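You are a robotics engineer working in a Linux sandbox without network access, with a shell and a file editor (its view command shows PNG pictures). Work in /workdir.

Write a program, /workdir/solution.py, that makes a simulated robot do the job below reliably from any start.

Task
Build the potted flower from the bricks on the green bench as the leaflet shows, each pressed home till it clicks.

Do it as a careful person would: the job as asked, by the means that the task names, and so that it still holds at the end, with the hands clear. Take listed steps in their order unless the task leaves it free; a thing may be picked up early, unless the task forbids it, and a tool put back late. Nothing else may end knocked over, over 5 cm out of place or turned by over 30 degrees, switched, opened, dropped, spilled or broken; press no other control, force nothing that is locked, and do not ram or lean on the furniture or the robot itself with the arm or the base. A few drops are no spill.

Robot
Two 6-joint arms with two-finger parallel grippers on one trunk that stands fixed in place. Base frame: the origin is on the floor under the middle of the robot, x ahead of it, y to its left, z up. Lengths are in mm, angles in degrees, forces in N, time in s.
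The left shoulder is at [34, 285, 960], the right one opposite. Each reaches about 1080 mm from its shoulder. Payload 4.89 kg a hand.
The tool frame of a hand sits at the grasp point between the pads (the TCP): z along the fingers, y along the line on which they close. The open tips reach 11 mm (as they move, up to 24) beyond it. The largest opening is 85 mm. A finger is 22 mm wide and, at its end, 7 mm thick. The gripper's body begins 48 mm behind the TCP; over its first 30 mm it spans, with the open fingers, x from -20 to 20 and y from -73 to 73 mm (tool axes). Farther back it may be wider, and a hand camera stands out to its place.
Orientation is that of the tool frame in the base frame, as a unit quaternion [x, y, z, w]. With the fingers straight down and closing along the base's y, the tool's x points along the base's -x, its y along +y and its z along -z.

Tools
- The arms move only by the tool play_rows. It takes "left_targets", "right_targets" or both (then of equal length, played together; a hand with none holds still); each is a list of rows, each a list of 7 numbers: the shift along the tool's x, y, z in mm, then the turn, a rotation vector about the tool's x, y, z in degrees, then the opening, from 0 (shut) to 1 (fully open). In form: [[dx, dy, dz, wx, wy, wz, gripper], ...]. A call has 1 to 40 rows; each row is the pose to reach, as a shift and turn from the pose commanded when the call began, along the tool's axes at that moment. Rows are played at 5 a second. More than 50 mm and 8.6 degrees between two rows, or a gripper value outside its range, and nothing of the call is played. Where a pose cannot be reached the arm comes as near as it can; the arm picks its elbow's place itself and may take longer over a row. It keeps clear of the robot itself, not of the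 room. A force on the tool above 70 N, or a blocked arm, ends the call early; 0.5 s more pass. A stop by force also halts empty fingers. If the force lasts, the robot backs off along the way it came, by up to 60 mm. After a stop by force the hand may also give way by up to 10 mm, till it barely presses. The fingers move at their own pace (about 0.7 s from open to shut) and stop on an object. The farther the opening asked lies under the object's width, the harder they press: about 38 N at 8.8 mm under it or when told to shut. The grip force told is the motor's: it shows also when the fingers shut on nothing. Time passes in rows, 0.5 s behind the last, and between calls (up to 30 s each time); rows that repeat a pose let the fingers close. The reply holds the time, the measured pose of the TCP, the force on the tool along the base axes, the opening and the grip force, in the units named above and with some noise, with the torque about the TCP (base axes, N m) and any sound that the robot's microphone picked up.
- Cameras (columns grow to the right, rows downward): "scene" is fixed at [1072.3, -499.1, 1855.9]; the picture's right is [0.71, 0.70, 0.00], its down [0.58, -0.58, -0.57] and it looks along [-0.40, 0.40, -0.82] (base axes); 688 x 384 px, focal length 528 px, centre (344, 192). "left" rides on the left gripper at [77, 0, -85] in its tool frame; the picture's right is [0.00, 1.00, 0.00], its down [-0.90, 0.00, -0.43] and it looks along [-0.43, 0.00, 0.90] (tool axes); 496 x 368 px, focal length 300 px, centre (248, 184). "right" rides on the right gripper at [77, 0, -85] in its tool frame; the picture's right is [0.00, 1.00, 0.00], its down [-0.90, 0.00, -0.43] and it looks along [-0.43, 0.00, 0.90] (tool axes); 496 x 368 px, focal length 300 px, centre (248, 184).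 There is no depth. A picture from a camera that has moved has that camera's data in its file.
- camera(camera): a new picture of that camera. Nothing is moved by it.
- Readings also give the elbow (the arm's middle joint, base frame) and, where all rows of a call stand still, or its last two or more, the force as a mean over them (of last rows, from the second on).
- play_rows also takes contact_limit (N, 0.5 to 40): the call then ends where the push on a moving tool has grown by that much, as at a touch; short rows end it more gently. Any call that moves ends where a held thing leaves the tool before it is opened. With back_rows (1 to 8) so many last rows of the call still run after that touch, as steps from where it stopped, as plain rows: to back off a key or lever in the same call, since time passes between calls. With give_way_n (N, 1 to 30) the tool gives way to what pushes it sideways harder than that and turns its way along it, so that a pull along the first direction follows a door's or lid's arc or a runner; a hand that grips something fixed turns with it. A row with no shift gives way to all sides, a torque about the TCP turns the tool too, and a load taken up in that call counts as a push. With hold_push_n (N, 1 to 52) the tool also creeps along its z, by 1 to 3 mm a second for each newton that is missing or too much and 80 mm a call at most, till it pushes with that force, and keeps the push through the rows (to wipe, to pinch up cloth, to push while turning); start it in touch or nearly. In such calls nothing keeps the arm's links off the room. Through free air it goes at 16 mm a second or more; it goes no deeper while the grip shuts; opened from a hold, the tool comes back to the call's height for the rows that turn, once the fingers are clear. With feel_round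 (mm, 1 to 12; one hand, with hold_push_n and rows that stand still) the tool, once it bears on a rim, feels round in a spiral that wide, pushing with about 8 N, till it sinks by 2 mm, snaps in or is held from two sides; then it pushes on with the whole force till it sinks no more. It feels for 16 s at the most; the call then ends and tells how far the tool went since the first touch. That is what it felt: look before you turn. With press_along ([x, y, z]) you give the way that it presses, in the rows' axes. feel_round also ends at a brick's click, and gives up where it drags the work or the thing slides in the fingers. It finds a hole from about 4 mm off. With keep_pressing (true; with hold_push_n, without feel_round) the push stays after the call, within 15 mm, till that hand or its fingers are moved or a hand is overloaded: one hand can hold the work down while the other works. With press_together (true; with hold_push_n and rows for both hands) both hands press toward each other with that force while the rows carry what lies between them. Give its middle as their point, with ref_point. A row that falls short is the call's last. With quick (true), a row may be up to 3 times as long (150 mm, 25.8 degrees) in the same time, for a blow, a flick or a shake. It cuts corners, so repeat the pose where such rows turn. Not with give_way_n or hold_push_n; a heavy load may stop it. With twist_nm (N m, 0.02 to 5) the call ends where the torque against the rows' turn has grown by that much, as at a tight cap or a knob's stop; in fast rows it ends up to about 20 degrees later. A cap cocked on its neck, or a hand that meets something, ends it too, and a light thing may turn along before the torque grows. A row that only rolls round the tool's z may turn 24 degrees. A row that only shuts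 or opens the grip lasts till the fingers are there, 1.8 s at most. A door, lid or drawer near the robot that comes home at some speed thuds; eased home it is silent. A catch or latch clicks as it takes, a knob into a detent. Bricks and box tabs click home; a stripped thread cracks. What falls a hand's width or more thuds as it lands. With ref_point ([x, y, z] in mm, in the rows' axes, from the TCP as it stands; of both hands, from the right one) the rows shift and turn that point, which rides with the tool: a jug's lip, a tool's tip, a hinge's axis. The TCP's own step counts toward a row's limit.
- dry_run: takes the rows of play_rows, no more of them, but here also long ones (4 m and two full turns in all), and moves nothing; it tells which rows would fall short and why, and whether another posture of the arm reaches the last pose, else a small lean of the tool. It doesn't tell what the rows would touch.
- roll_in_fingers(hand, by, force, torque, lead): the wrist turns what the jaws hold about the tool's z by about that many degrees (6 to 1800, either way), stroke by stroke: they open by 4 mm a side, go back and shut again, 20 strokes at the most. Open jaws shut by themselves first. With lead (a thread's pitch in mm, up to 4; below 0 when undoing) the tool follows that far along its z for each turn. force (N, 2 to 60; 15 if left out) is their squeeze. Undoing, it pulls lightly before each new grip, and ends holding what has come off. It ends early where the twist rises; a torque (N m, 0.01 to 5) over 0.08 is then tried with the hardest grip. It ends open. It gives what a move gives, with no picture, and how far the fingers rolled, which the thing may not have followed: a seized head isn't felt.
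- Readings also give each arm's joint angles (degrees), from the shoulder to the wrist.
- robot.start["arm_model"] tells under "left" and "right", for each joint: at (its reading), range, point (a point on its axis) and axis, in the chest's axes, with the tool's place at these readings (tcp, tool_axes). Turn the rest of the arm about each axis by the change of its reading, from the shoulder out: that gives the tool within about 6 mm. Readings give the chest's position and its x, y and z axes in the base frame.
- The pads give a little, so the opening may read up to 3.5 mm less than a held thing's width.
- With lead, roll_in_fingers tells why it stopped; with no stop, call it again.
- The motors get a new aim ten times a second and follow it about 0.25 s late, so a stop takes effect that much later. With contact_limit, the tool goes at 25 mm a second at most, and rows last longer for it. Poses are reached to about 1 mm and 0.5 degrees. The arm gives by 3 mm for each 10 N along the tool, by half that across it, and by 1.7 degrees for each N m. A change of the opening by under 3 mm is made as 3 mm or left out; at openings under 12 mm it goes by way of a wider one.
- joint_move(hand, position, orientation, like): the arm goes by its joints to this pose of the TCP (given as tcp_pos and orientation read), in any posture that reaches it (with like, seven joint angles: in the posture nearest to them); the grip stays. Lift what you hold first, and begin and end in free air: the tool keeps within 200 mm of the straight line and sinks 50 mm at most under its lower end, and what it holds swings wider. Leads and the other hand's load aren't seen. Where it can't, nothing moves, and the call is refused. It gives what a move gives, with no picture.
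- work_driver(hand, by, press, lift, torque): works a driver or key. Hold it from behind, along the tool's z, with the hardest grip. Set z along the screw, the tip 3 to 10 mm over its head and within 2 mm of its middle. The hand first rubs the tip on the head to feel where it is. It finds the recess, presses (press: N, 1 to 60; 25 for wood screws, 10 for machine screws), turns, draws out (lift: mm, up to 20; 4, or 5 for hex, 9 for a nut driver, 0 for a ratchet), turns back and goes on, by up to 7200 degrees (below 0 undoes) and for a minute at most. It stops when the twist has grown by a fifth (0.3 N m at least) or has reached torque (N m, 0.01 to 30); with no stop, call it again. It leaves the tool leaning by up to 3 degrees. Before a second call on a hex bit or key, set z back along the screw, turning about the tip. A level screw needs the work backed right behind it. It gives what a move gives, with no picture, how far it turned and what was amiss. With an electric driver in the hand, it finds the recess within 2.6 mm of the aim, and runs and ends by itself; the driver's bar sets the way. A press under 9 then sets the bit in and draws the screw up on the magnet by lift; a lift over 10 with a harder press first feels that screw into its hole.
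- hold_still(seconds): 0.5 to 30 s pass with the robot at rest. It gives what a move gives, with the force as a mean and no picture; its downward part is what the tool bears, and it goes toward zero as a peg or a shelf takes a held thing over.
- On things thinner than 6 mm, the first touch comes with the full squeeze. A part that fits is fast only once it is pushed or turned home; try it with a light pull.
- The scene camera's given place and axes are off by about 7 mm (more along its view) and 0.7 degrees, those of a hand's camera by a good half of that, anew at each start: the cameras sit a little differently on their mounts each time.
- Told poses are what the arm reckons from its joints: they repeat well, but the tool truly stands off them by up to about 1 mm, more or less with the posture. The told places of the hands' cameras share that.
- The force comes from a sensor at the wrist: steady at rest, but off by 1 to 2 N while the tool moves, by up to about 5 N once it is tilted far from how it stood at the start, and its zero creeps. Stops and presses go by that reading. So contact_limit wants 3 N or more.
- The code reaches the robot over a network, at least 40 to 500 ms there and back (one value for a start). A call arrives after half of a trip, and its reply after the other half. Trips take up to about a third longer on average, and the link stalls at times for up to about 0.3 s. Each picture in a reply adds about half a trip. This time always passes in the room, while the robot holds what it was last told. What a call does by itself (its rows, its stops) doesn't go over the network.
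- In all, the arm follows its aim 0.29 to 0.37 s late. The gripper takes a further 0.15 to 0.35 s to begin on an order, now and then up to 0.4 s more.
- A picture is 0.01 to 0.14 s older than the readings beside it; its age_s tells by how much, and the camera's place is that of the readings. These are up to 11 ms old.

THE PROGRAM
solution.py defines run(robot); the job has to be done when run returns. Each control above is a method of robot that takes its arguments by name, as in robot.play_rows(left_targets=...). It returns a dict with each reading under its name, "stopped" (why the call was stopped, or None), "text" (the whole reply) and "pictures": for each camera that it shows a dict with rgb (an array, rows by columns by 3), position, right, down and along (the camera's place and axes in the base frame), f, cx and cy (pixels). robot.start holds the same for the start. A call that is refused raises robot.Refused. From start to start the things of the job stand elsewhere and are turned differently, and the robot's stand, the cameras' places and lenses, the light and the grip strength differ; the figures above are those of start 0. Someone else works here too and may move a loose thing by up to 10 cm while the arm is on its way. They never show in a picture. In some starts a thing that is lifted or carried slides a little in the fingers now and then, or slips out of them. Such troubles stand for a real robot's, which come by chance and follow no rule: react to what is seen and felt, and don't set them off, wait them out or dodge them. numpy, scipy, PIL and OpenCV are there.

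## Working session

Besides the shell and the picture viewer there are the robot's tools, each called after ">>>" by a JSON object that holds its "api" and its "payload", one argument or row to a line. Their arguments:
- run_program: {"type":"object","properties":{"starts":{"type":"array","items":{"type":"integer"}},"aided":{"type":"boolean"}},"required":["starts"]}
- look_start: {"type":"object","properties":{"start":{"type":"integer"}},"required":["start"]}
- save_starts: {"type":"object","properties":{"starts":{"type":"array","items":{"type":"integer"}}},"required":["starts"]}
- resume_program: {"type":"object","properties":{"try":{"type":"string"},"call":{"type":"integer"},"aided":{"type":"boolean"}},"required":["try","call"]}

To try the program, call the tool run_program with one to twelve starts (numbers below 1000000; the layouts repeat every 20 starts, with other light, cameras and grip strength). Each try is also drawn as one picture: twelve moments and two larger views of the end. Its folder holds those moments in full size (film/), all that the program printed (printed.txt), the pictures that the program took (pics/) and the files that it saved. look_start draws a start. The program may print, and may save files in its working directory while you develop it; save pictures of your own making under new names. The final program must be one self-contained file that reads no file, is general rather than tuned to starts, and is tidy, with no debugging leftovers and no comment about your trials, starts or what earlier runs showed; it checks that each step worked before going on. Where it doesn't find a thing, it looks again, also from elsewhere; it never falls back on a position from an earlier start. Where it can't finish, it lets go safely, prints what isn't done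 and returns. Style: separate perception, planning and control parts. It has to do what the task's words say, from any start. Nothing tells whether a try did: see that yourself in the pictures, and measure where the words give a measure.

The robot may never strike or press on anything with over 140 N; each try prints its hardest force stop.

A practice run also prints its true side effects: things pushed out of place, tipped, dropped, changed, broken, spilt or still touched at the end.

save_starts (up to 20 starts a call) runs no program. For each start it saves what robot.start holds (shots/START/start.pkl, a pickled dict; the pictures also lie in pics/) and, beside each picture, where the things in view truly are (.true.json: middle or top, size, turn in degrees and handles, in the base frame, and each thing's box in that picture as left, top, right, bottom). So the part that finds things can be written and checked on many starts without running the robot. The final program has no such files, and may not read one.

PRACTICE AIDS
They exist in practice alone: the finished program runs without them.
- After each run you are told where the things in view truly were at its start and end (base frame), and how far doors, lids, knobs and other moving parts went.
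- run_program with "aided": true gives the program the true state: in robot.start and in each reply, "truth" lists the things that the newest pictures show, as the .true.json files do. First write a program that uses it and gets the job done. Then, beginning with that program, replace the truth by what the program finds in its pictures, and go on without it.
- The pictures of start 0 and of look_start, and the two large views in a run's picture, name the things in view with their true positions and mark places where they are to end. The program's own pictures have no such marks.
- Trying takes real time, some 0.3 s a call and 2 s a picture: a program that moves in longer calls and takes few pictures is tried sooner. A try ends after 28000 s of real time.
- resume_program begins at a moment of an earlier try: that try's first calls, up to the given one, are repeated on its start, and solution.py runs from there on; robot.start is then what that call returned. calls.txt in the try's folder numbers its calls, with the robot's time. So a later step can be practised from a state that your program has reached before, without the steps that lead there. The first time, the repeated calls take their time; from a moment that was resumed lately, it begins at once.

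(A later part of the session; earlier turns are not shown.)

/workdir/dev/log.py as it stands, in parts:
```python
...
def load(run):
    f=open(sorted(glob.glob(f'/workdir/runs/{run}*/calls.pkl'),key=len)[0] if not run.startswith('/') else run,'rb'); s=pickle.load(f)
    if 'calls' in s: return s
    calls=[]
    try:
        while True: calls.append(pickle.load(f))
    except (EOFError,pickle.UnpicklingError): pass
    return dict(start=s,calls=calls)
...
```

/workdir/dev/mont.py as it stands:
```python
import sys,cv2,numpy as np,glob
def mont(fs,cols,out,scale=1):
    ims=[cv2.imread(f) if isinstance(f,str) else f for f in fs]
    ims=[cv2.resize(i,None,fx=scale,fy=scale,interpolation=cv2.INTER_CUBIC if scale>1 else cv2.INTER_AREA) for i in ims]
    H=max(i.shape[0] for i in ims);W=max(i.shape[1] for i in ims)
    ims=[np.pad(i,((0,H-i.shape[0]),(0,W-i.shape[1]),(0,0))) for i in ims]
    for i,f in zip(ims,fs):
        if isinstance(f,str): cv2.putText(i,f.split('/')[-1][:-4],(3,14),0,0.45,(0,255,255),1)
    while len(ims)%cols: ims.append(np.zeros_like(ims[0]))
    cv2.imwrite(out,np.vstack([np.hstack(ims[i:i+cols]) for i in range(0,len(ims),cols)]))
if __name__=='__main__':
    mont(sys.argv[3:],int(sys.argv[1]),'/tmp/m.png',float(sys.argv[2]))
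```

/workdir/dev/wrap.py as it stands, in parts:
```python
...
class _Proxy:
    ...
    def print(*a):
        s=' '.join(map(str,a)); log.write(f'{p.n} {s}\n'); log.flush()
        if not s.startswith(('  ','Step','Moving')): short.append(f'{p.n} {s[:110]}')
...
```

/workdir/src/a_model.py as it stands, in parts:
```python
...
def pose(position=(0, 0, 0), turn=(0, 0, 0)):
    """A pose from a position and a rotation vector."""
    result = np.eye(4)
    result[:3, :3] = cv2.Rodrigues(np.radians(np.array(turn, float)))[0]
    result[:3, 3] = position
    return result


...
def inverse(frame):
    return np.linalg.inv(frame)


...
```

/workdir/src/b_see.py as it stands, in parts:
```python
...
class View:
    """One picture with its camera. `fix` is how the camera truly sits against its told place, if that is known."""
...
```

View /tmp/m.png

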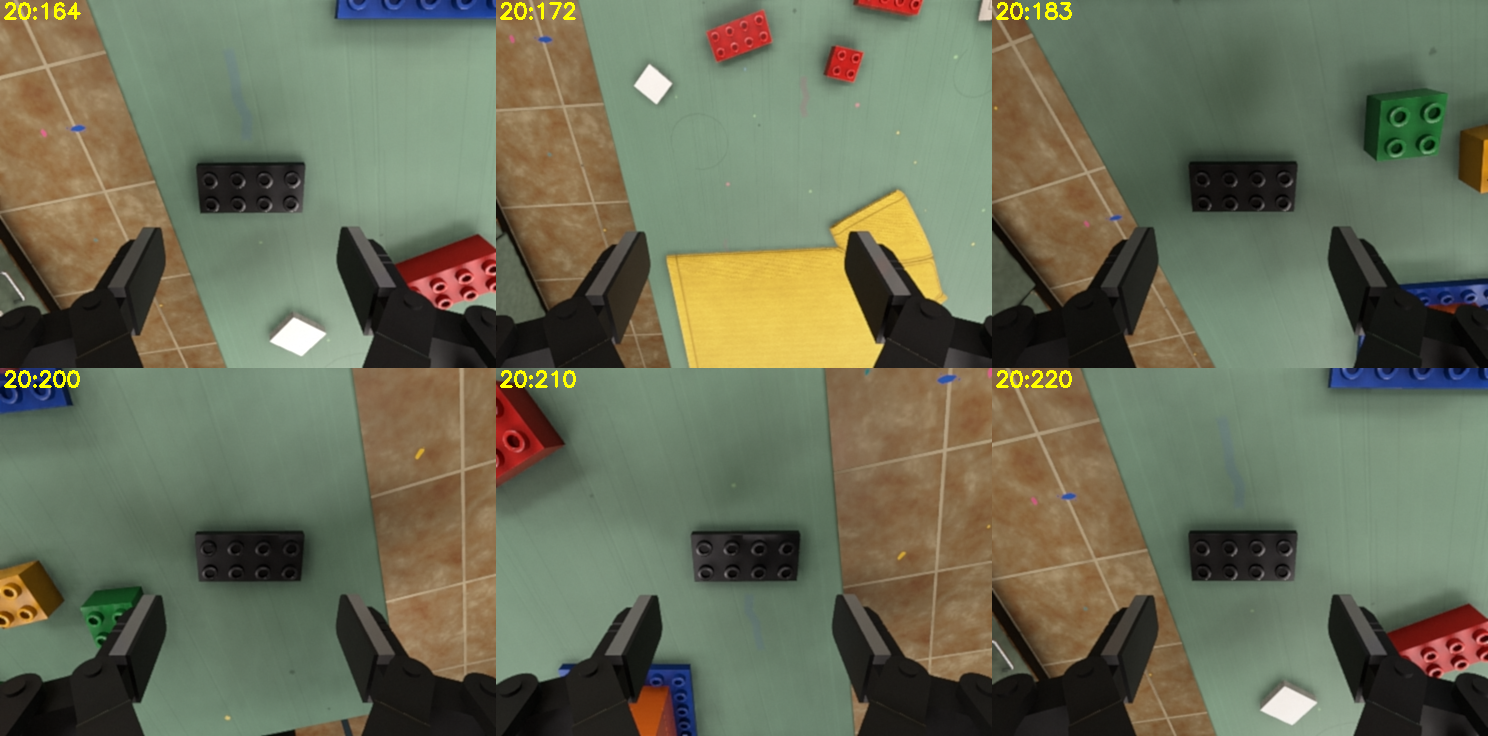

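```bash
cd /workdir && cat dev/t_mount.py | head -30; cat > /tmp/t.py <<'EOF'
import sys,glob; sys.path.insert(0,'/workdir/dev')
exec(open('/workdir/dev/common.py').read())
from log import load
def tp(r,s):
    T=pose(r[s+'_tcp_pos']); T[:3,:3]=Rotation.from_quat(r[s+'_orientation']).as_matrix(); return T
for d in sorted(glob.glob('/workdir/runs/02[456]_*')):
    r=os.path.basename(d); L=load(r); prev=L['start']; D=[]
    E0={s:inverse(tp(prev,s))@View(prev['pictures'][s]).tool for s in ('right','left')}
    for c in L['calls']:
        if c[0]=='camera' and c[1]['camera']=='right':
            E=inverse(tp(prev,'right'))@View(c[2]['pictures']['right']).tool; D.append([*E[:3,3],*Rotation.from_matrix(E[:3,:3]).as_rotvec(degrees=True)])
        elif c[0]!='camera' and 'refused' not in c[2]: prev=c[2]
    print(r[4:],np.median(D,0).round(1),np.std(D,0).round(1),E0['right'][:3,3].round(1),E0['left'][:3,3].round(1))
print([k for k in c[2]], [k for k in L['calls'][0][2]])
EOF
OMP_NUM_THREADS=1 python3 /tmp/t.py
```

```text
exec(open('/workdir/dev/common.py').read())
class R: pass
for s in range(20):
    r=R();r.start=pickle.load(open(f'/workdir/shots/{s}/start.pkl','rb'));o=''
    for side in('left','right'):
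        v=View(r.start['pictures'][side]);d=inverse(Hand(r,side).pose@CAMERA_MOUNT)@v.told
        o+=f" {d[:3,3]} {Rotation.from_matrix(d[:3,:3]).as_rotvec(degrees=True)} {v.focal} {v.centre} {v.size}"
    print(s,o,[(t['centre'],t['yaw']) for c in ('scene','left','right') for t in json.load(open(f'/workdir/shots/{s}/pics/000_{c}.true.json'))['things'] if 'leaf' in t['name']][:1])
start44 [ 0.3  0.2  0.3  0.   0.1 -0.1] [0.4 0.4 0.2 0.1 0.1 0. ] [-0.  -0.3  0.3] [-1.  -0.2 -0.6]
start46 [-0.1  0.4  0.2 -0.1  0.   0. ] [0.3 0.3 0.2 0.1 0.1 0. ] [0.1 0.5 0.2] [ 0.6 -0.1 -0.7]
start48 [-0.3  0.   0.2 -0.   0.  -0. ] [0.3 0.4 0.2 0.  0.  0. ] [0.1 0.3 0.1] [ 0.8 -0.1 -0.4]
start50 [-0.3  0.   0.2 -0.  -0.  -0. ] [0.3 0.4 0.2 0.1 0.1 0. ] [-0.1  0.6  0.6] [ 1.2  0.5 -0.5]
start51 [ 0.2  0.2  0.2  0.1  0.1 -0.1] [0.2 0.3 0.2 0.1 0.1 0. ] [ 0.5 -0.   0.1] [ 0.7 -0.7 -0.6]
start52 [-0.4 -0.1  0.1  0.  -0.   0. ] [0.3 0.3 0.2 0.1 0.1 0.1] [-0.5  0.2  0. ] [ 0.6  0.4 -0.6]
start54 [ 0.1  0.3  0.1  0.   0.  -0. ] [0.2 0.2 0.2 0.1 0.1 0. ] [0.2 0.3 0.1] [ 0.4 -0.8 -0.7]
start55 [-0.3 -0.1  0.2  0.   0.  -0. ] [0.2 0.3 0.2 0.  0.1 0. ] [-0.2  0.3 -0.2] [ 0.6  0.9 -0.6]
start57 [ 0.1 -0.3  0.1 -0.   0.   0.1] [0.3 0.2 0.2 0.  0.  0. ] [-0.  -0.4  0.1] [-0.9  0.1 -0.9]
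start58 [-0.1  0.4  0.3 -0.   0.  -0.1] [0.4 0.4 0.2 0.  0.  0. ] [-0.3  0.8 -0. ] [ 1.1 -0.2 -0.6]
start60 [ 0.3  0.   0.2  0.   0.  -0.1] [0.2 0.3 0.2 0.1 0.  0. ] [ 0.5 -0.2  0.4] [-0.9 -0.6 -0.6]
start61 [0.3 0.  0.2 0.  0.  0. ] [0.3 0.4 0.2 0.1 0.1 0. ] [ 0.5 -0.3  0.2] [-0.6 -0.8 -0.1]
start62 [ 0.2 -0.2  0.2 -0.   0.  -0. ] [0.4 0.3 0.2 0.  0.1 0. ] [ 0.1 -0.6  0.2] [-1.1  0.1 -0.6]
start63 [-0.1  0.1  0.   0.1 -0.1  0. ] [0.2 0.1 0.1 0.1 0.1 0. ] [0.2 0.2 0. ] [ 0.1 -1.  -0.7]
start64 [-0.2 -0.   0.1 -0.   0.  -0.1] [0.2 0.2 0.1 0.  0.  0. ] [-0.7  0.3  0.3] [ 0.4  1.  -0.5]
start65 [-0.1  0.3  0.3 -0.   0.1  0. ] [0.4 0.3 0.2 0.1 0.1 0.1] [0.3 0.5 0.5] [ 0.8 -0.7 -0.3]
start66 [-0.1  0.2  0.2  0.1  0.1 -0.1] [0.2 0.2 0.2 0.1 0.1 0.1] [-0.4 -0.1 -0.2] [ 1.   0.4 -0.7]
start67 [ 0.3 -0.1  0.2  0.   0.1  0. ] [0.2 0.3 0.2 0.1 0.1 0. ] [ 0.4 -0.2  0.1] [-0.7 -0.7 -0.6]
start68 [-0.3 -0.1  0.2 -0.  -0.  -0. ] [0.3 0.4 0.2 0.1 0.1 0. ] [-0.4  0.1  0.3] [ 0.3  1.  -1. ]
start69 [-0.3  0.1  0.2 -0.   0.   0. ] [0.2 0.3 0.2 0.  0.  0. ] [0.1 0.2 0.1] [ 0.9  0.2 -0.6]
start70 [ 0.1  0.2  0.1 -0.   0.   0. ] [0.3 0.3 0.2 0.1 0.  0. ] [0.3 0.  0.2] [-0.1 -0.8 -0.7]
start73 [ 0.2  0.   0.1 -0.   0.   0. ] [0.3 0.3 0.2 0.  0.1 0. ] [ 0.3 -0.   0.1] [-0.2 -0.9 -0.4]
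start1011 [ 0.2  0.   0.1  0.  -0.   0. ] [0.2 0.3 0.2 0.1 0.1 0. ] [ 0.3 -0.   0.1] [-0.2 -0.7 -0.5]
start10401 [ 0.1 -0.2  0.   0.  -0.   0. ] [0.2 0.3 0.2 0.1 0.1 0. ] [ 0.1 -0.4  0. ] [-0.8 -0.2 -0.7]
start11502 [ 0.1 -0.1  0.1 -0.   0.1 -0. ] [0.3 0.3 0.2 0.1 0.1 0.1] [ 0.2 -0.5 -0.1] [-0.6  0.6 -0.3]
start12603 [-0.1 -0.2  0.2  0.   0.1  0. ] [0.3 0.2 0.2 0.1 0.1 0.1] [-0.  -0.2 -0. ] [-0.   0.5 -0.5]
start2412 [ 0.2  0.3  0.2 -0.  -0.   0. ] [0.3 0.3 0.2 0.1 0.1 0. ] [0.6 0.1 0.2] [-0.2 -0.9 -0.9]
start3714 [-0.  -0.2  0.  -0.1 -0.1  0.1] [0.2 0.2 0.2 0.1 0.1 0. ] [-0.2 -0.1 -0.2] [-0.4  0.5 -0.9]
start4815 [ 0.3 -0.3  0.2  0.   0.   0.1] [0.4 0.3 0.1 0.1 0.  0. ] [ 0.1 -0.4  0.5] [-0.9 -0.  -0.9]
start5916 [ 0.  -0.5  0.1  0.1  0.   0. ] [0.4 0.4 0.2 0.1 0.1 0. ] [-0.3 -0.6  0.2] [-0.5  0.4 -0.6]
start6017 [-0.  -0.2  0.2 -0.   0.  -0. ] [0.2 0.2 0.2 0.1 0.1 0.1] [-0.5 -0.2  0.2] [ 0.   1.2 -0.8]
start7118 [ 0.   0.   0.1 -0.  -0.  -0.1] [0.2 0.2 0.2 0.1 0.1 0. ] [ 0.1 -0.   0.2] [-1.   0.7 -0.7]
start8219 [-0.1 -0.3  0.  -0.  -0.1  0. ] [0.3 0.3 0.2 0.1 0.1 0. ] [-0.5 -0.2 -0. ] [-0.2  0.7 -1. ]
start9320 [-1.9 -0.4  4.6  0.   0.   0. ] [0.3 0.3 0.2 0.1 0.  0. ] [-2.2 -0.6  4.6] [-0.9  0.3 -0.7]
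['stopped', 'text', 'time_s', 'left_tcp_pos', 'left_orientation', 'left_contact_force', 'left_mean force', 'left_torque', 'left_width', 'left_grip_force', 'left_joint angles', 'left_elbow', 'right_tcp_pos', 'right_orientation', 'right_contact_force', 'right_mean force', 'right_torque', 'right_width', 'right_grip_force', 'right_joint angles', 'right_elbow', "right joints allow a turn about the tool's z of", 'chest position', 'chest axes', 'pictures'] ['stopped', 'text', 'taken', 'pictures']
```

```bash
cd /workdir; ls; wc -l src/*; cat dev/make.sh dev/final.sh; cat /tmp/t.py
```

```text
dev
pics
runs
shots
solution.py
src
src_bak_0100
src_bak_0400
src_bak_0650
src_bak_0920
src_bak_1000
src_bak_1115
start0
   306 src/a_model.py
   413 src/b_see.py
    56 src/b_see2.py
   536 src/b_see3.py
   535 src/c_plan.py
   120 src/d_control.py
   542 src/e_job.py
  2508 total
#!/bin/bash
cd /workdir; cat src/a_model.py src/b_see.py src/b_see2.py src/b_see3.py src/c_plan.py src/d_control.py src/e_job.py "$@" > solution.py; python3 -c "import ast;ast.parse(open('solution.py').read())"; wc -l solution.py
#!/bin/bash
cd /workdir; cat src/a_model.py src/b_see.py src/b_see2.py src/b_see3.py src/c_plan.py src/d_control.py src/e_job.py | grep -v '# DEBUG' > ${1:-solution.py}; python3 -c "import ast;ast.parse(open('${1:-solution.py}').read())"; wc -l ${1:-solution.py}
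import sys,glob; sys.path.insert(0,'/workdir/dev')
exec(open('/workdir/dev/common.py').read())
from log import load
def tp(r,s):
    T=pose(r[s+'_tcp_pos']); T[:3,:3]=Rotation.from_quat(r[s+'_orientation']).as_matrix(); return T
for d in sorted(glob.glob('/workdir/runs/02[456]_*')):
    r=os.path.basename(d); L=load(r); prev=L['start']; D=[]
    E0={s:inverse(tp(prev,s))@View(prev['pictures'][s]).tool for s in ('right','left')}
    for c in L['calls']:
        if c[0]=='camera' and c[1]['camera']=='right':
            E=inverse(tp(prev,'right'))@View(c[2]['pictures']['right']).tool; D.append([*E[:3,3],*Rotation.from_matrix(E[:3,:3]).as_rotvec(degrees=True)])
        elif c[0]!='camera' and 'refused' not in c[2]: prev=c[2]
    print(r[4:],np.median(D,0).round(1),np.std(D,0).round(1),E0['right'][:3,3].round(1),E0['left'][:3,3].round(1))
print([k for k in c[2]], [k for k in L['calls'][0][2]])
```

```bash
cd /workdir; cat src/a_model.py src/b_see.py
```

```text
"""Builds the potted flower of the brick leaflet.

The file has five parts: what is known beforehand (bricks, leaflet, robot), perception, planning,
control, and the job itself. Lengths are in mm, angles in degrees, forces in N; a pose is a 4 x 4 matrix.
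"""
from collections import defaultdict, namedtuple
from copy import copy
from dataclasses import dataclass
from functools import cached_property, lru_cache
from heapq import nsmallest
from itertools import islice, pairwise, product
from operator import itemgetter

import cv2
import numpy as np
from scipy.optimize import least_squares
from scipy.spatial.transform import Rotation

# ======================================================================================================
# What is known beforehand
# ======================================================================================================

PITCH, PLAY = 16.0, 0.2
BRICK, PLATE = 19.2, 6.4
STUD_HEIGHT, STUD_RADII, BEVEL = 4.2, (4.65, 2.85), 0.15
WALL, TUBE_RADII = 3.0, (6.6, 4.8)
USUAL_BENCH_HEIGHT = 740.0


def stud_grid(long, wide):
    return PITCH * np.array([(i - (long - 1) / 2, j - (wide - 1) / 2)
                             for i in range(long) for j in range(wide)]).reshape(-1, 2)


class Kind(namedtuple("Kind", "colour long wide height studded")):
    """A sort of part. Its frame sits in the middle of its underside, x along its length, z up."""

    @property
    def size(self):
        return np.array([self.long * PITCH - PLAY, self.wide * PITCH - PLAY, self.height])

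    @property
    def top(self):
        return self.height + STUD_HEIGHT * self.studded

    @property
    def studs(self):
        return stud_grid(self.long, self.wide * self.studded)

    @property
    def tubes(self):
        return stud_grid(self.long - 1, self.wide - 1)

    @property
    def symmetry(self):
        """The smallest turn about its upright that leaves it looking the same."""
        return 90 if self.long == self.wide else 180

    def __str__(self):
        sort = "brick" if self.height == BRICK else "plate" if self.studded else "tile"
        return f"{self.colour} {self.wide}x{self.long} {sort}"


BASE = Kind("blue", 6, 6, PLATE, True)
POT = Kind("orange", 4, 2, BRICK, True)
SOIL = Kind("black", 4, 2, PLATE, True)
STEM = Kind("green", 2, 2, BRICK, True)
LEAVES = Kind("green", 6, 2, PLATE, True)
LONG_PETAL = Kind("red", 4, 2, BRICK, True)
SHORT_PETAL = Kind("red", 2, 2, BRICK, True)
HEART = Kind("yellow", 2, 2, BRICK, True)
CAP = Kind("white", 2, 2, PLATE, False)

# The leaflet's steps 2 to 11, layer on layer over the base plate: (kind, x, y in studs, turn).
LAYERS = (
    ((POT, 0, -1, 0), (POT, 0, 1, 0)),
    ((POT, -1, 0, 90), (POT, 1, 0, 90)),
    ((SOIL, 0, -1, 0), (SOIL, 0, 1, 0)),
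    ((STEM, 0, 0, 0),),
    ((LEAVES, 0, 0, 0),),
    ((STEM, 0, 0, 0),),
    ((LONG_PETAL, 0, 0, 0),),
    ((HEART, 0, 0, 0), (SHORT_PETAL, -2, 0, 0), (SHORT_PETAL, 2, 0, 0)),
    ((LONG_PETAL, 0, 0, 0),),
    ((CAP, 0, 0, 0),),
)

LEAFLET_WIDTH, LEAFLET_HEIGHT, LEAFLET_DEPTH, LEAFLET_LEAN = 420.0, 297.0, 193.0, 27.0

ARM_FOOT = {"right": np.array([60.0, -420.0, 960.0]), "left": np.array([60.0, 420.0, 960.0])}
ARM_INWARD = {"right": 1.0, "left": -1.0}
UPPER_ARM, FOREARM, WRIST_ASIDE, WRIST_AHEAD, WRIST_TO_TCP = 425.0, 392.0, 136.0, 100.0, 242.0
FLANGE_TO_TCP, FLANGE_RADIUS = 117.0, 42.0
FULL_OPENING, FINGER_WIDTH = 85.0, 22.0
CORNERS = np.array([(x, y, z) for x in (-1, 1) for y in (-1, 1) for z in (-1, 1)])
CAMERA_MOUNT = np.array([[0, -0.90251, -0.43067, 76.9], [1, 0, 0, 0], [0, -0.43067, 0.90251, -84.3], [0, 0, 0, 1]])


def tip_reach(opening):
    """How far the fingertips stand beyond the TCP: they swing on links as they close."""
    return np.sqrt(57.5 ** 2 - (opening / 2 - 5.5) ** 2) - 33.1


def pose(position=(0, 0, 0), turn=(0, 0, 0)):
    """A pose from a position and a rotation vector."""
    result = np.eye(4)
    result[:3, :3] = cv2.Rodrigues(np.radians(np.array(turn, float)))[0]
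    result[:3, 3] = position
    return result


def level_pose(x, y, z, yaw):
    return pose((x, y, z), (0, 0, yaw))


def shifted(start, shift):
    """The same pose, moved along the base axes."""
    return pose(shift) @ start


def inverse(frame):
    return np.linalg.inv(frame)


def carry(frame, points):
    return np.asarray(points) @ frame[:3, :3].T + frame[:3, 3]


def heading(vector):
    return np.degrees(np.arctan2(vector[..., 1], vector[..., 0]))


def wrap(angle, period=360.0):
    return (angle + period / 2) % period - period / 2


def distance(first, second):
    return np.linalg.norm(first[:3, 3] - second[:3, 3])


def turn_between(first, second):
    return np.degrees(np.arccos(np.clip((np.sum(first[:3, :3] * second[:3, :3]) - 1) / 2, -1, 1)))


def tool_pose(position, yaw, tilt=0.0):
    """Fingers down, turned by yaw, then tilted about their closing line; a positive tilt lifts the camera.

    Arrays of positions and angles give a stack of poses.
    """
    x, y, z, yaw, tilt = np.broadcast_arrays(*np.moveaxis(position, -1, 0), np.radians(yaw), np.radians(tilt))
    cos, sin, down, lean, zero = np.cos(yaw), np.sin(yaw), -np.cos(tilt), np.sin(tilt), np.zeros(x.shape)
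    rows = np.array([[down * cos, -sin, -lean * cos, x], [down * sin, cos, -lean * sin, y],
                     [lean, zero, down, z], [zero, zero, zero, zero + 1]])
    return np.moveaxis(rows, (0, 1), (-2, -1))


def yaw_and_tilt(tool):
    yaw = heading(tool[:3, 1]) - 90
    return yaw, np.degrees(np.arctan2(tool[2, 0], -tool[2, 2]))


@lru_cache(maxsize=None)
def hand_balls(opening):
    """Balls (x, y, z, radius in the tool frame) that cover the fingers, and those that cover the rest."""
    half, tip = opening / 2, tip_reach(opening)
    fingers = [(x, side * (half + radius), tip - back, radius) for side in (-1, 1)
               for back, radius in ((3.5, 3.5), (9, 4), (15, 5), (22, 6), (30, 7))
               for x in np.linspace(radius - 11, 11 - radius, 4)]
    joint, knuckle = np.array([half + 22, tip - 51]), np.array([59, -80])
    body = [(x, side * y, z, 10) for side in (-1, 1) for x in (-9, 9)
            for y, z in [(half + 11, tip - 40)] + [joint + (knuckle - joint) * t for t in (0, 0.33, 0.66, 1)]]
    body += [(0, y, -70, 22) for y in (-36, -12, 12, 36)] + [(0, 0, -100, 39), (50, 0, -105, 20)]
    body += [(84, y, -97, 27) for y in (-10, 10)] + [(-48, y, z, 12) for y in (-9, 9) for z in (-92, -113)]
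    return np.array(fingers), np.array(body, float)


def leaflet_boxes(foot, margin):
    """The leaning board and the prop behind it; their frame is in the middle of the board's lower edge."""
    board = foot @ pose(turn=(-LEAFLET_LEAN, 0, 0)) @ pose((0, 2, LEAFLET_HEIGHT / 2))
    prop = foot @ pose((0, LEAFLET_DEPTH - 55, 75))
    return [(board, np.array([LEAFLET_WIDTH / 2, 2, LEAFLET_HEIGHT / 2]) + margin),
            (prop, np.array([LEAFLET_WIDTH / 2, 55, 75]) + margin)]


def stand_boxes(side):
    """What a hand may meet of the robot itself: the beam, the post on it, and the other arm when it is parked."""
    return [(pose((0, 0, 905)), np.array([140, 560, 65])), (pose((0, 0, 1050)), np.array([70, 70, 450])),
            (pose((50, 440 * ARM_INWARD[side], 1200)), np.array([200, 170, 260]))]


def corners_of(box):
    frame, half = box
    return carry(frame, CORNERS * half)


def box_gaps(centres, radii, boxes, ample):
    """For each row of balls: the least gap between them and any of the boxes, but no more than `ample`."""
    gaps, radii = np.full(centres.shape[:2], ample), np.broadcast_to(radii, centres.shape[:2])
    low, high = (centres - radii[..., None] - ample), (centres + radii[..., None] + ample)
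    least, most = low.min((0, 1), initial=np.inf), high.max((0, 1), initial=-np.inf)
    for frame, half in boxes:
        middle, extent = frame[:3, 3], np.abs(frame[:3, :3]) @ half
        if (least < middle + extent).all() and (most > middle - extent).all():
            near = (low[..., 2] < middle[2] + extent[2]) & (low[..., 0] < middle[0] + extent[0])
            outside = np.abs((centres[near] - middle) @ frame[:3, :3]) - half
            apart = np.linalg.norm(np.maximum(outside, 0), axis=1) + np.minimum(outside.max(1), 0)
            gaps[near] = np.minimum(gaps[near], apart - radii[near])
    return gaps.min(1)


Slot = namedtuple("Slot", "step kind place")


def leaflet_slots():
    """Where each part belongs in the base plate's frame, in building order."""
    slots, floor = [], BASE.height
    for step, layer in enumerate(LAYERS, start=2):
        slots += [Slot(step, kind, level_pose(x * PITCH, y * PITCH, floor, turn)) for kind, x, y, turn in layer]
        floor += layer[0][0].height
    return slots


def studs_under(number):
    """The studs that a slot's part goes onto, in the slot's frame."""
    slot = SLOTS[number]
    below = [part for part in assembly(inverse(slot.place), number) if abs(part.pose[2, 3] + part.kind.height) < 1]
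    studs = np.vstack([carry(part.pose, np.pad(part.kind.studs, ((0, 0), (0, 1)))) for part in below])
    return studs[(np.abs(studs[:, :2]) < slot.kind.size[:2] / 2).all(1), :2]


SLOTS = leaflet_slots()
KINDS = tuple(dict.fromkeys(slot.kind for slot in SLOTS))


@dataclass(eq=False)
class Part:
    """`blur` tells how coarse the picture was in which it was found, in mm for each pixel."""

    kind: Kind
    pose: np.ndarray
    blur: float = 1.0

    @property
    def middle(self):
        return carry(self.pose, (0, 0, self.kind.height / 2))

    @property
    def upright(self):
        return self.pose[2, 2] > 0.99

    @cached_property
    def box(self):
        """Its bounds with the studs, as (pose of the middle, half sizes)."""
        half = np.append(self.kind.size[:2], self.kind.top) / 2
        return self.pose @ pose((0, 0, half[2])), half

    @property
    def lowest(self):
        return corners_of(self.box)[:, 2].min()

    def stands_on(self, height):
        return self.upright and abs(self.pose[2, 3] - height) < 2.5


def put_down(part, height):
    """The part raised or lowered till it lies on a level top."""
    return Part(part.kind, shifted(part.pose, (0, 0, height - part.lowest)))


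def squared(part, direction, goal):
    """The part turned about its middle by the least turn that brings a direction onto the goal."""
    turn = np.cross(direction, goal) / np.sinc(np.arccos(min(direction @ goal, 1.0)) / np.pi)
    return Part(part.kind, pose(part.middle, np.degrees(turn)) @ pose(-part.middle) @ part.pose)


def part_balls(part):
    """Balls that cover a part's top and underside."""
    half = part.kind.size[:2] / 2 - 3
    grid = [(x, y, z) for x in np.linspace(-1, 1, 2 * part.kind.long + 1) * half[0]
            for y in np.linspace(-1, 1, 3) * half[1] for z in (3.0, part.kind.top - 3)]
    return np.c_[carry(part.pose, grid), np.full(len(grid), 3.0)]


def is_over(part, others, within):
    """Whether a part would meet one of the others if it sank by so much."""
    balls = part_balls(part)
    lowered = balls[:, :3] - np.outer(np.linspace(within / 3, within, 3), (0, 0, 1))[:, None]
    return box_gaps(lowered, balls[:, 3], [other.box for other in others], 1.0).min() < 0


def moved(parts, frame):
    return [Part(part.kind, frame @ part.pose) for part in parts]


def assembly(base_pose, count):
    """The base plate with the first so many parts on it."""
    return [Part(BASE, base_pose)] + [Part(slot.kind, base_pose @ slot.place) for slot in SLOTS[:count]]


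class Trouble(Exception):
    """A step that did not work out; the job decides what to try next."""


# A picture that makes no sense may also upset the sums; that is dealt with like any other trouble.
SETBACKS = (Trouble, ValueError, IndexError, cv2.error)


# ======================================================================================================
# Perception
# ======================================================================================================

LABELS = {name: number for number, name in
          enumerate(("other", "bench", "grey", "white", "black", "red", "orange", "yellow", "green", "blue"))}
BENCH_COLOUR = np.float32([120, 150, 128])
PATTERN_TRUST, EDGE_ERROR = 0.5, 1.5
FINE_REACHES = (4, 3, 2, 1.5, 1.2, 1.2)
ON_BENCH, ANY_HEIGHT = (10, 10, 0.3, 0.05, 0.05, 10), (10, 10, 8, 0.5, 0.5, 10)


def sample(image, pixels):
    """The image, interpolated at an array (rows x columns x 2) of pixel places."""
    return cv2.remap(image, np.float32(pixels - 0.5), None, cv2.INTER_LINEAR, borderMode=cv2.BORDER_REPLICATE)


class View:
    """One picture with its camera. `fix` is how the camera truly sits against its told place, if that is known."""

    def __init__(self, picture, fix=None, opening=None):
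        self.told = pose(picture["position"])
        self.told[:3, :3] = Rotation.from_matrix(np.c_[picture["right"], picture["down"], picture["along"]]).as_matrix()
        self.picture, self.opening = picture, opening
        self.fix, self.spread, self.doubt = (np.eye(4), ANY_HEIGHT, 6.0) if fix is None else (fix, ON_BENCH, 1.5)
        self.focal, self.centre = picture["f"], np.array([picture["cx"], picture["cy"]])
        self.rgb = np.float32(picture["rgb"])
        self.size = np.array(self.rgb.shape[1::-1])

    @property
    def camera(self):
        return self.told @ self.fix

    @property
    def tool(self):
        return self.told @ inverse(CAMERA_MOUNT)

    def pinhole(self, local):
        return self.focal * local[..., :2] / np.maximum(local[..., 2:], 1.0) + self.centre

    def project(self, points):
        return self.pinhole(carry(inverse(self.camera), points))

    def scale_at(self, point):
        """Pixels for each millimetre."""
        return self.focal / max(carry(inverse(self.camera), point)[2], 1.0)

    def blur_at(self, point):
        """How many millimetres of a level top one pixel spans there; one at the least."""
        sight = self.camera[:3, 3] - point
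        return max(1.0, sight @ sight / max(sight[2], 1.0) / self.focal)

    def on_level(self, pixels, height):
        """Where the rays through these pixels meet a level plane."""
        flat = (np.asarray(pixels, float) - self.centre) / self.focal
        rays = np.concatenate([flat, np.ones_like(flat[..., :1])], -1) @ self.camera[:3, :3].T
        return self.camera[:3, 3] + rays * ((self.camera[2, 3] - height) / np.maximum(-rays[..., 2:], 1e-3))

    def look_up(self, image, pixels):
        at = np.clip(pixels, 0, self.size - 1).astype(np.int32)
        return image[at[..., 1], at[..., 0]]

    def cover(self, solids):
        """A mask of where convex solids show, each given by its corners."""
        mask = np.zeros(self.rgb.shape[:2], np.uint8)
        for corners in solids:
            if carry(inverse(self.camera), corners)[:, 2].max() > 10:
                hull = cv2.convexHull(np.int32(np.clip(self.project(corners) - 0.5, -1e4, 1e4) * 8))
                cv2.fillConvexPoly(mask, hull, 1, shift=3)
        return mask > 0

    def silhouette(self, parts):
< truncated lines 380-441 >
...ons as complex numbers of doubled angle: size 1 on a clear edge, 0 on plain ground."""
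        x, y = self.slopes
        xx, yy, xy = (cv2.GaussianBlur((a * b).sum(2), (0, 0), 0.8) for a, b in ((x, x), (y, y), (x, y)))
        return np.complex64((xx - yy + 2j * xy) / (xx + yy + (4 * self.noise) ** 2) * self.open_field)

    def blind_to(self, balls):
        """The same view without what these balls (x, y, z, radius) may hide."""
        rays = np.float32(np.dstack([(np.indices(self.size).T - self.centre) / self.focal, np.ones(self.size[::-1])]))
        rays /= np.linalg.norm(rays, axis=2, keepdims=True)
        rest = copy(self)
        rest.open_field = self.open_field.copy()
        for middle, radius in zip(np.float32(carry(inverse(self.camera), balls[:, :3])), balls[:, 3]):
            rest.open_field &= rays @ middle < np.sqrt(max(middle @ middle - radius ** 2, 0))
        return rest

    def beyond(self, parts):
        """The same view, blind along the edges that these parts account for."""
        points, directions, _ = visible_edges(self, parts)
        strokes = self.project(points[:, None] + directions[:, None] * [[-1.2], [1.2]]) - 0.5
        lines = cv2.polylines(np.zeros(self.rgb.shape[:2], np.uint8), np.int32(strokes * 8), False, 1, 2, shift=3)
        grain, rest = self.grain, copy(self)
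        rest.open_field, rest.grain = self.open_field & (lines == 0), grain * (lines == 0)
        return rest


@lru_cache(maxsize=None)
def solid_model(kind):
    """The corners of a part's body and of each of its studs."""
    angles = np.arange(8) * np.pi / 4
    stud = np.array([(STUD_RADII[0] * np.cos(a), STUD_RADII[0] * np.sin(a), z)
                     for a in angles for z in (kind.height, kind.top)])
    return [(CORNERS + (0, 0, 1)) * kind.size / 2] + [stud + (x, y, 0) for x, y in kind.studs]


def rim_points(kind, inset):
    """Points round the underside, so far in from its edge, each with the direction of that edge."""
    half, axes = kind.size / 2 - inset, np.eye(3)
    return np.array([(t * (half[along] - 2) * axes[along] + side * half[1 - along] * axes[1 - along], axes[along])
                     for along in (0, 1) for side in (-1, 1) for t in np.linspace(-1, 1, int(half[along] / 2))])


@lru_cache(maxsize=None)
def edge_model(kind):
    """Points on a part's edges, each as five rows: place, direction, the two faces' normals, the faces' widths.

    The last number marks the fine pattern: the studs on top, the tubes and the rim underneath.
    """
    rows, size, axes = [], kind.size - (2 * BEVEL, 2 * BEVEL, 0), np.eye(3)
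    for along, first, second in ((0, 1, 2), (1, 0, 2), (2, 0, 1)):
        for a, b in ((-1, -1), (-1, 1), (1, -1), (1, 1)):
            corner = (a * axes[first] + b * axes[second] + axes[2]) * size / 2
            for t in np.linspace(-1, 1, int(size[along] / 2.2)) * (size[along] / 2 - 1.5):
                rows.append((corner + t * axes[along], axes[along], a * axes[first], b * axes[second],
                             (size[second], size[first], 0)))
    for middles, radii, z, face in ((kind.studs, STUD_RADII, kind.top, axes[2]), (kind.tubes, TUBE_RADII, 0, -axes[2])):
        for x, y in middles:
            for step in range(20):
                radius, c, s = radii[step % 2], np.cos(step * np.pi / 10), np.sin(step * np.pi / 10)
                rows.append(((x + radius * c, y + radius * s, z), (-s, c, 0), face, face, (99, 99, 1)))
    rows += [(*row, -axes[2], -axes[2], (99, 99, 1)) for row in rim_points(kind, WALL)]
    return np.array(rows, float)


def hidden_by(part, eye, points):
    """Which of the points the part's body or studs hide from the eye."""
    to_part = inverse(part.pose)
    start = carry(to_part, points)
    way = carry(to_part, eye) - start
    way[np.abs(way) < 1e-9] = 1e-9
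    half = part.kind.size / 2 - (BEVEL, BEVEL, 0) - 0.05
    low, high = ((0, 0, part.kind.height / 2) + np.array([-half, half])[:, None] - start) / way
    enter, leave = np.minimum(low, high).max(1), np.maximum(low, high).min(1)
    hidden = (enter < leave) & (leave > 0)
    if part.kind.studded:
        for level in part.kind.height + STUD_HEIGHT * np.array([0.0, 0.33, 0.66, 0.98]):
            t = (level - start[:, 2]) / way[:, 2]
            spot = start[:, :2] + t[:, None] * way[:, :2]
            hidden |= ((t > -1e-6) & (np.abs(spot) < half[:2]).all(1)
                       & (np.linalg.norm(spot % PITCH - PITCH / 2, axis=1) < STUD_RADII[0] + 0.3))
    return hidden


def unhidden(view, points, parts):
    eye = view.camera[:3, 3]
    seen = np.ones(len(points), bool)
    for part in parts:
        seen[seen] = ~hidden_by(part, eye, points[seen])
    return seen


def visible_edges(view, parts, others=()):
    """The edge points of the parts that face the camera unhidden: places, directions, whether in the pattern."""
    eye, found = view.camera[:3, 3], []
    for part in parts:
        model = edge_model(part.kind)
        sight = carry(inverse(part.pose), eye) - model[:, 0]
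        facing = np.einsum("nkj,nj->nk", model[:, 2:4], sight) / np.sum(sight ** 2, 1, keepdims=True)
        breadth = facing * model[:, 4, :2] * view.focal
        model = model[(breadth.max(1) > 0) & ((breadth.min(1) <= 0) | (breadth.min(1) > 3))]
        found.append(np.c_[carry(part.pose, model[:, 0]), model[:, 1] @ part.pose[:3, :3].T, model[:, 4, 2]])
    found = np.vstack(found)
    found = found[unhidden(view, found[:, :3], [*parts, *others])]
    return found[:, :3], found[:, 3:6], found[:, 6] > 0


def visible_faces(view, parts, others=()):
    """Points spread over the parts' unhidden faces, with the colour label that each should show."""
    eye, points, labels = view.camera[:3, 3], [], []
    for part in parts:
        half = part.kind.size / 2
        ticks = [np.linspace(-1, 1, max(1, round(h / 4))) * (h - 4) if h > 5 else np.zeros(1) for h in half]
        for axis in range(3):
            side = np.sign((carry(inverse(part.pose), eye) - (0, 0, half[2]))[axis])
            if axis == 2 or half[2] > 5:
                grid = np.meshgrid(*[[side * half[i]] if i == axis else ticks[i] for i in range(3)])
                face = np.stack(grid, -1).reshape(-1, 3) + (0, 0, half[2] + 0.1 * (axis == 2))
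                face = rim_points(part.kind, WALL / 2)[:, 0] if axis == 2 and side < 0 else face
                points.append(carry(part.pose, face))
                labels.append(np.full(len(face), LABELS[part.kind.colour]))
    points, labels = np.vstack(points), np.concatenate(labels)
    seen = unhidden(view, points, [*parts, *others])
    return points[seen], labels[seen]


def image_normals(view, points, directions):
    pixels = view.project(points)
    along = view.project(points + 0.1 * directions) - pixels
    along /= np.maximum(np.linalg.norm(along, axis=1, keepdims=True), 1e-9)
    return pixels, along[:, ::-1] * (1, -1)


def nearest_edges(view, pixels, normals, reach):
    """Along each normal: the offset of the most likely picture edge, and how clear it is (0 to 1)."""
    steps = np.arange(-np.ceil(reach + 1), np.ceil(reach + 1) + 0.1, 0.5)
    line = pixels[:, None] + steps[None, :, None] * normals[:, None]
    along = (normals[:, ::-1] * (1, -1))[:, None]
    profile = sum(sample(view.smooth, line + aside * along) for aside in (-0.8, 0, 0.8)) / 3
    slope = np.linalg.norm(profile[:, 2:] - profile[:, :-2], axis=2)
    before, at, after = slope[:, :-2], slope[:, 1:-1], slope[:, 2:]
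    peak = (at >= before) & (at > after)
    offsets = steps[2:-2] + 0.25 * (before - after) / np.minimum(before - 2 * at + after, -1e-6)
    merit = peak * np.sqrt(at) * np.exp(-np.minimum((offsets / reach) ** 2, 50))
    best = (np.arange(len(pixels)), merit.argmax(1))
    clear = at[best] ** 2 / (at[best] ** 2 + (5 * view.noise) ** 2)
    return np.where(peak[best], offsets[best], 0), clear * peak[best]


def align(sights, spread, reaches=FINE_REACHES):
    """Finds the numbers that lay model edges on picture edges.

    `sights(numbers)` lists (view, camera pose, parts, the pose to carry them by, things in front of them);
    `spread` is how far each number is expected to stray from zero.
    """
    spread, numbers = np.array(spread, float), np.zeros(len(spread))
    for reach in reaches:
        matches = []
        for view, camera, parts, frame, others in sights(numbers):
            undo = view.camera @ inverse(camera) @ frame
            points, directions, fine = visible_edges(view, [Part(p.kind, undo @ p.pose) for p in parts], others)
            pixels, normals = image_normals(view, points, directions)
            keep = view.look_up(view.open_field, pixels) & (~fine | (reach <= 4))
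            if keep.sum() < 12:
                return None
            pixels, normals = pixels[keep], normals[keep]
            offsets, clear = nearest_edges(view, pixels, normals, reach)
            matches.append((carry(inverse(undo), points[keep]), normals, np.sum(pixels * normals, 1) + offsets,
                            clear * np.where(fine[keep], PATTERN_TRUST, 1.0)))

        def misses(trial):
            return np.concatenate([np.sum(view.pinhole(carry(inverse(camera) @ frame, points)) * normals, 1) - aim
                                   for (view, camera, _, frame, _), (points, normals, aim, _)
                                   in zip(sights(trial), matches)])

        trust, miss = np.concatenate([match[3] for match in matches]), misses(numbers)
        slopes = np.stack([misses(numbers + 0.01 * unit) - miss for unit in np.eye(len(spread))], 1) / 0.01
        step = np.zeros(len(spread))
        for _ in range(4):
            weights = trust / (1 + ((miss + slopes @ step) / (0.4 * reach)) ** 2) ** 2 / EDGE_ERROR ** 2
            step = -np.linalg.solve(slopes.T @ (weights[:, None] * slopes) + np.diag(spread ** -2.0),
                                    slopes.T @ (weights * miss) + numbers / spread ** 2)
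        numbers = numbers + step
    return numbers


def settle(views, parts, frame, spread, others=(), pivot=None, reaches=FINE_REACHES):
    """Refines the pose of a rigid group; it may shift along and turn about the pivot's axes within `spread`."""
    pivot = pose(frame[:3, 3]) if pivot is None else pivot
    rest = inverse(pivot) @ frame

    def placed(numbers):
        return pivot @ pose(numbers[:3], numbers[3:]) @ rest

    numbers = align(lambda trial: [(view, view.camera, parts, placed(trial), others) for view in views],
                    spread, reaches)
    return frame if numbers is None else placed(numbers)


Match = namedtuple("Match", "edges colour seen pattern")


def judge(view, parts, others=()):
    """How well the picture bears the parts out: the share of edges, of colour, and of the parts that is in view."""
    points, directions, fine = visible_edges(view, parts, others)
    pixels, normals = image_normals(view, points, directions)
    keep = view.look_up(view.open_field, pixels)
    faces, labels = visible_faces(view, parts, others)
    spots = view.project(faces)
    shown = view.look_up(view.open_field, spots)
    if keep.sum() < 12 or not shown.any():
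        return Match(0.0, 0.0, 0.0, 0.0)
    offsets, clear = nearest_edges(view, pixels[keep], normals[keep], 2.0)
    agree = (view.look_up(view.grain, pixels[keep]) * np.conj(normals[keep] @ (1, 1j)) ** 2).real > 0
    support = np.sqrt(clear) * agree * (np.abs(offsets) < 1.2)
    edges = np.mean([support[group].mean() for group in (fine[keep], ~fine[keep]) if group.sum() > 5])
    colour = np.mean(view.look_up(view.labels, spots[shown]) == labels[shown])
    return Match(edges, colour, keep.mean(), support[fine[keep]].sum() / max(fine[keep].sum(), 1))


def judge_loose(view, part, others):
    """The same for one loose part. A tile has no studs to go by, so its top must not show the underside's pattern."""
    match = judge(view, [part], others)
    if not part.kind.studded and not match.pattern:
        turned_over = Part(part.kind, part.pose @ pose((0, 0, part.kind.height), (180, 0, 0)))
        if judge(view, [turned_over], others).pattern > 0.5:
            return match._replace(edges=0.0)
    return match


def thinned(array, count):
    return array[np.linspace(0, len(array) - 1, min(len(array), count)).astype(int)]


def sweep(view, parts, frames, shifts, others=()):
    """Tries each pose at each shift in the picture; gives the one that fits best, shifted level."""
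    best_score, best = -1.0, frames[0]
    for frame in frames:
        placed = moved(parts, frame)
        points, directions, fine = visible_edges(view, placed, others)
        faces, labels = visible_faces(view, placed, others)
        if len(points) < 12 or not len(faces):
            continue
        spots = view.project(thinned(faces, 30))
        score = 0.5 * (view.look_up(view.labels, spots + shifts[:, None]) == thinned(labels, 30)).mean(1)
        likely = np.argsort(-score, kind="stable")[:500]
        score = score[likely]
        for group, share in ((fine, 0.4), (~fine, 0.6 if fine.any() else 1.0)):
            if group.any():
                pixels, normals = image_normals(view, thinned(points[group], 70), thinned(directions[group], 70))
                grain = view.look_up(view.grain, pixels + shifts[likely, None])
                score += share * (grain @ np.complex64(np.conj(normals @ (1, 1j)) ** 2)).real / len(pixels)
        if score.max() > best_score:
            middle = points.mean(0)
            way = view.on_level(view.project(middle) + shifts[likely[score.argmax()]], middle[2]) - middle
            best_score, best = score.max(), shifted(frame, way)
    return best


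def shift_grid(radius, step):
    ticks = np.arange(-int(radius / step), int(radius / step) + 1) * step
    grid = np.stack(np.meshgrid(ticks, ticks), -1).reshape(-1, 2)
    return np.float32(grid[np.linalg.norm(grid, axis=1) <= radius + 1e-6])


def turned(frame, angles):
    """The pose turned about the upright through its own origin, once for each angle."""
    return [level_pose(*frame[:3, 3], angle) @ pose(-frame[:3, 3]) @ frame for angle in angles]


def find_near(view, parts, frame, radius, angles, others=(), spread=ON_BENCH):
    """The pose of a rigid group that lies within the radius of a guess, turned by one of the angles."""
    scale, loose_height = view.scale_at(frame[:3, 3]), spread[2] > 2
    step = max(1.5, 1.2 * scale)
    frame = sweep(view, parts, turned(frame, angles), shift_grid(radius * scale, step), others)
    if loose_height:
        sight = (frame - view.camera)[:3, 3] / distance(frame, view.camera)
        frames = [shifted(trial, depth * sight) for trial in turned(frame, (-3, 0, 3)) for depth in range(-24, 25, 4)]
        frame = sweep(view, parts, frames, shift_grid(15 * step, step), others)
    frame = sweep(view, parts, turned(frame, (-4, -2, 0, 2, 4)), shift_grid(3 * step, step / 2), others)
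    return settle([view], parts, frame, spread, others, reaches=(7, 5, 5) * loose_height + FINE_REACHES)
```

```bash
cd /workdir; cat src/d_control.py
```

```text
# ======================================================================================================
# Control
# ======================================================================================================

TOUCH, PRYING_PUSH = 5.0, 6.0
PUSHES, SPLAY = (8, 14, 21, 30), 0.04
HOME_WITHIN, MOST_SLIDE = 1.8, 5.0


class Hand:
    """One arm. Every move is reckoned from the measured pose, so errors do not add up."""

    def __init__(self, robot, side):
        self.robot, self.side = robot, side
        self.reading = robot.start
        self.asked_opening = FULL_OPENING
        self.camera_fix = None
        self.click_heights, self.has_heard_pop = [], False

    @property
    def pose(self):
        tool = pose(self.reading[f"{self.side}_tcp_pos"])
        tool[:3, :3] = Rotation.from_quat(self.reading[f"{self.side}_orientation"]).as_matrix()
        return tool

    @property
    def height(self):
        return self.pose[2, 3]

    @property
    def opening(self):
        return self.reading[f"{self.side}_width"]

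    def note(self, reply):
        self.reading, heard = reply, str(reply.get("heard", ""))
        self.has_heard_pop |= "pop" in heard
        if "click" in heard:
            self.click_heights.append(self.height)
        return reply

    def view(self):
        return View(self.robot.camera(camera=self.side)["pictures"][self.side], self.camera_fix, self.opening)

    def as_seen_in(self, view, tool):
        """The pose to ask for so that the tool stands as planned against the things in a view just taken."""
        return self.pose @ inverse(view.tool) @ tool

    def play(self, tools, opening=None, **options):
        """Plays one row for each pose; tells why the call was stopped, or None."""
        if opening is not None:
            self.asked_opening = float(np.clip(opening, 0, FULL_OPENING))
        steps = inverse(self.pose) @ np.array(tools)
        turns = Rotation.from_matrix(steps[:, :3, :3]).as_rotvec(degrees=True)
        rows = np.c_[steps[:, :3, 3], turns, np.full(len(steps), self.asked_opening / FULL_OPENING)].round(4)
        try:
            return self.note(self.robot.play_rows(**{f"{self.side}_targets": rows.tolist()}, **options))["stopped"]
        except self.robot.Refused as refusal:
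            raise Trouble(f"a move was refused ({refusal})") from refusal

    def follow(self, tools, opening=None, within=3.0):
        """Goes through free air and comes to rest at the last pose."""
        goal, tools = tools[-1], list(tools)
        for _ in range(2):
            while tools:
                start = self.pose
                count = next((i for i, tool in enumerate(tools) if i == 38 or turn_between(start, tool) > 160),
                             len(tools))
                leg, tools = tools[:count], tools[count:]
                stopped = self.play(leg + [leg[-1]] * 2, opening)
                if stopped:
                    raise Trouble(f"the {self.side} arm was {stopped.split(';')[0]}")
                if distance(self.pose, leg[-1]) > 8 or turn_between(self.pose, leg[-1]) > 4:
                    raise Trouble(f"the {self.side} arm fell short of its goal")
            if distance(self.pose, goal) <= within and turn_between(self.pose, goal) < 1:
                return
            tools = glide(self.side, self.pose, goal)

    def move(self, goal, opening=None, within=3.0):
        self.follow(glide(self.side, self.pose, goal, 25.0), opening, within)

    def rise(self, height):
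        self.move(shifted(self.pose, (0, 0, height)))

    def feel(self, goal, limit=TOUCH):
        """Goes slowly toward the goal; tells whether a touch ended the move."""
        return bool(self.play(glide(self.side, self.pose, goal, 3.0), contact_limit=limit))

    def set_fingers(self, opening):
        self.play([self.pose] * 3, opening)

    def push(self, force, before):
        """Changes the push. The arm splays outward under it, so the aim is drawn in by as much."""
        inward = -SPLAY * (force - before) * outward_at(self.side, self.pose)
        self.play([shifted(self.pose, inward)] * 6, hold_push_n=force)

    def pry(self, tools):
        """Leans through these poses under a light push, then lifts a little and comes back upright."""
        self.play(tools, hold_push_n=PRYING_PUSH, press_along=(-self.pose[2, :3]).tolist())
        count = 1 + min(range(len(tools)), key=lambda index: turn_between(tools[index], self.pose))
        lift = (0, 0, max(0.0, self.height - tools[count - 1][2, 3]) + STUD_HEIGHT + 6)
        self.play([shifted(tool, lift) for tool in [tools[count - 1], *tools[:count][::-3], tools[0], tools[0]]])

    def has_clicked_at(self, height):
        """Other things in the room click too, so only a click at the depth of the seat counts."""
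        return any(heard_at < height + HOME_WITHIN for heard_at in self.click_heights)

    def press_home(self, seat_height, least, most):
        """Pushes harder step by step till it has clicked, and eases off; False if the part slid in the fingers."""
        for before, force in pairwise((0, *PUSHES)):
            self.push(force, before)
            has_slid = self.height < seat_height - MOST_SLIDE
            if has_slid or force >= most or force >= least and self.has_clicked_at(seat_height):
                break
        self.push(1, force)
        return not has_slid

    def rest(self, seconds):
        self.note(self.robot.hold_still(seconds=seconds))
```

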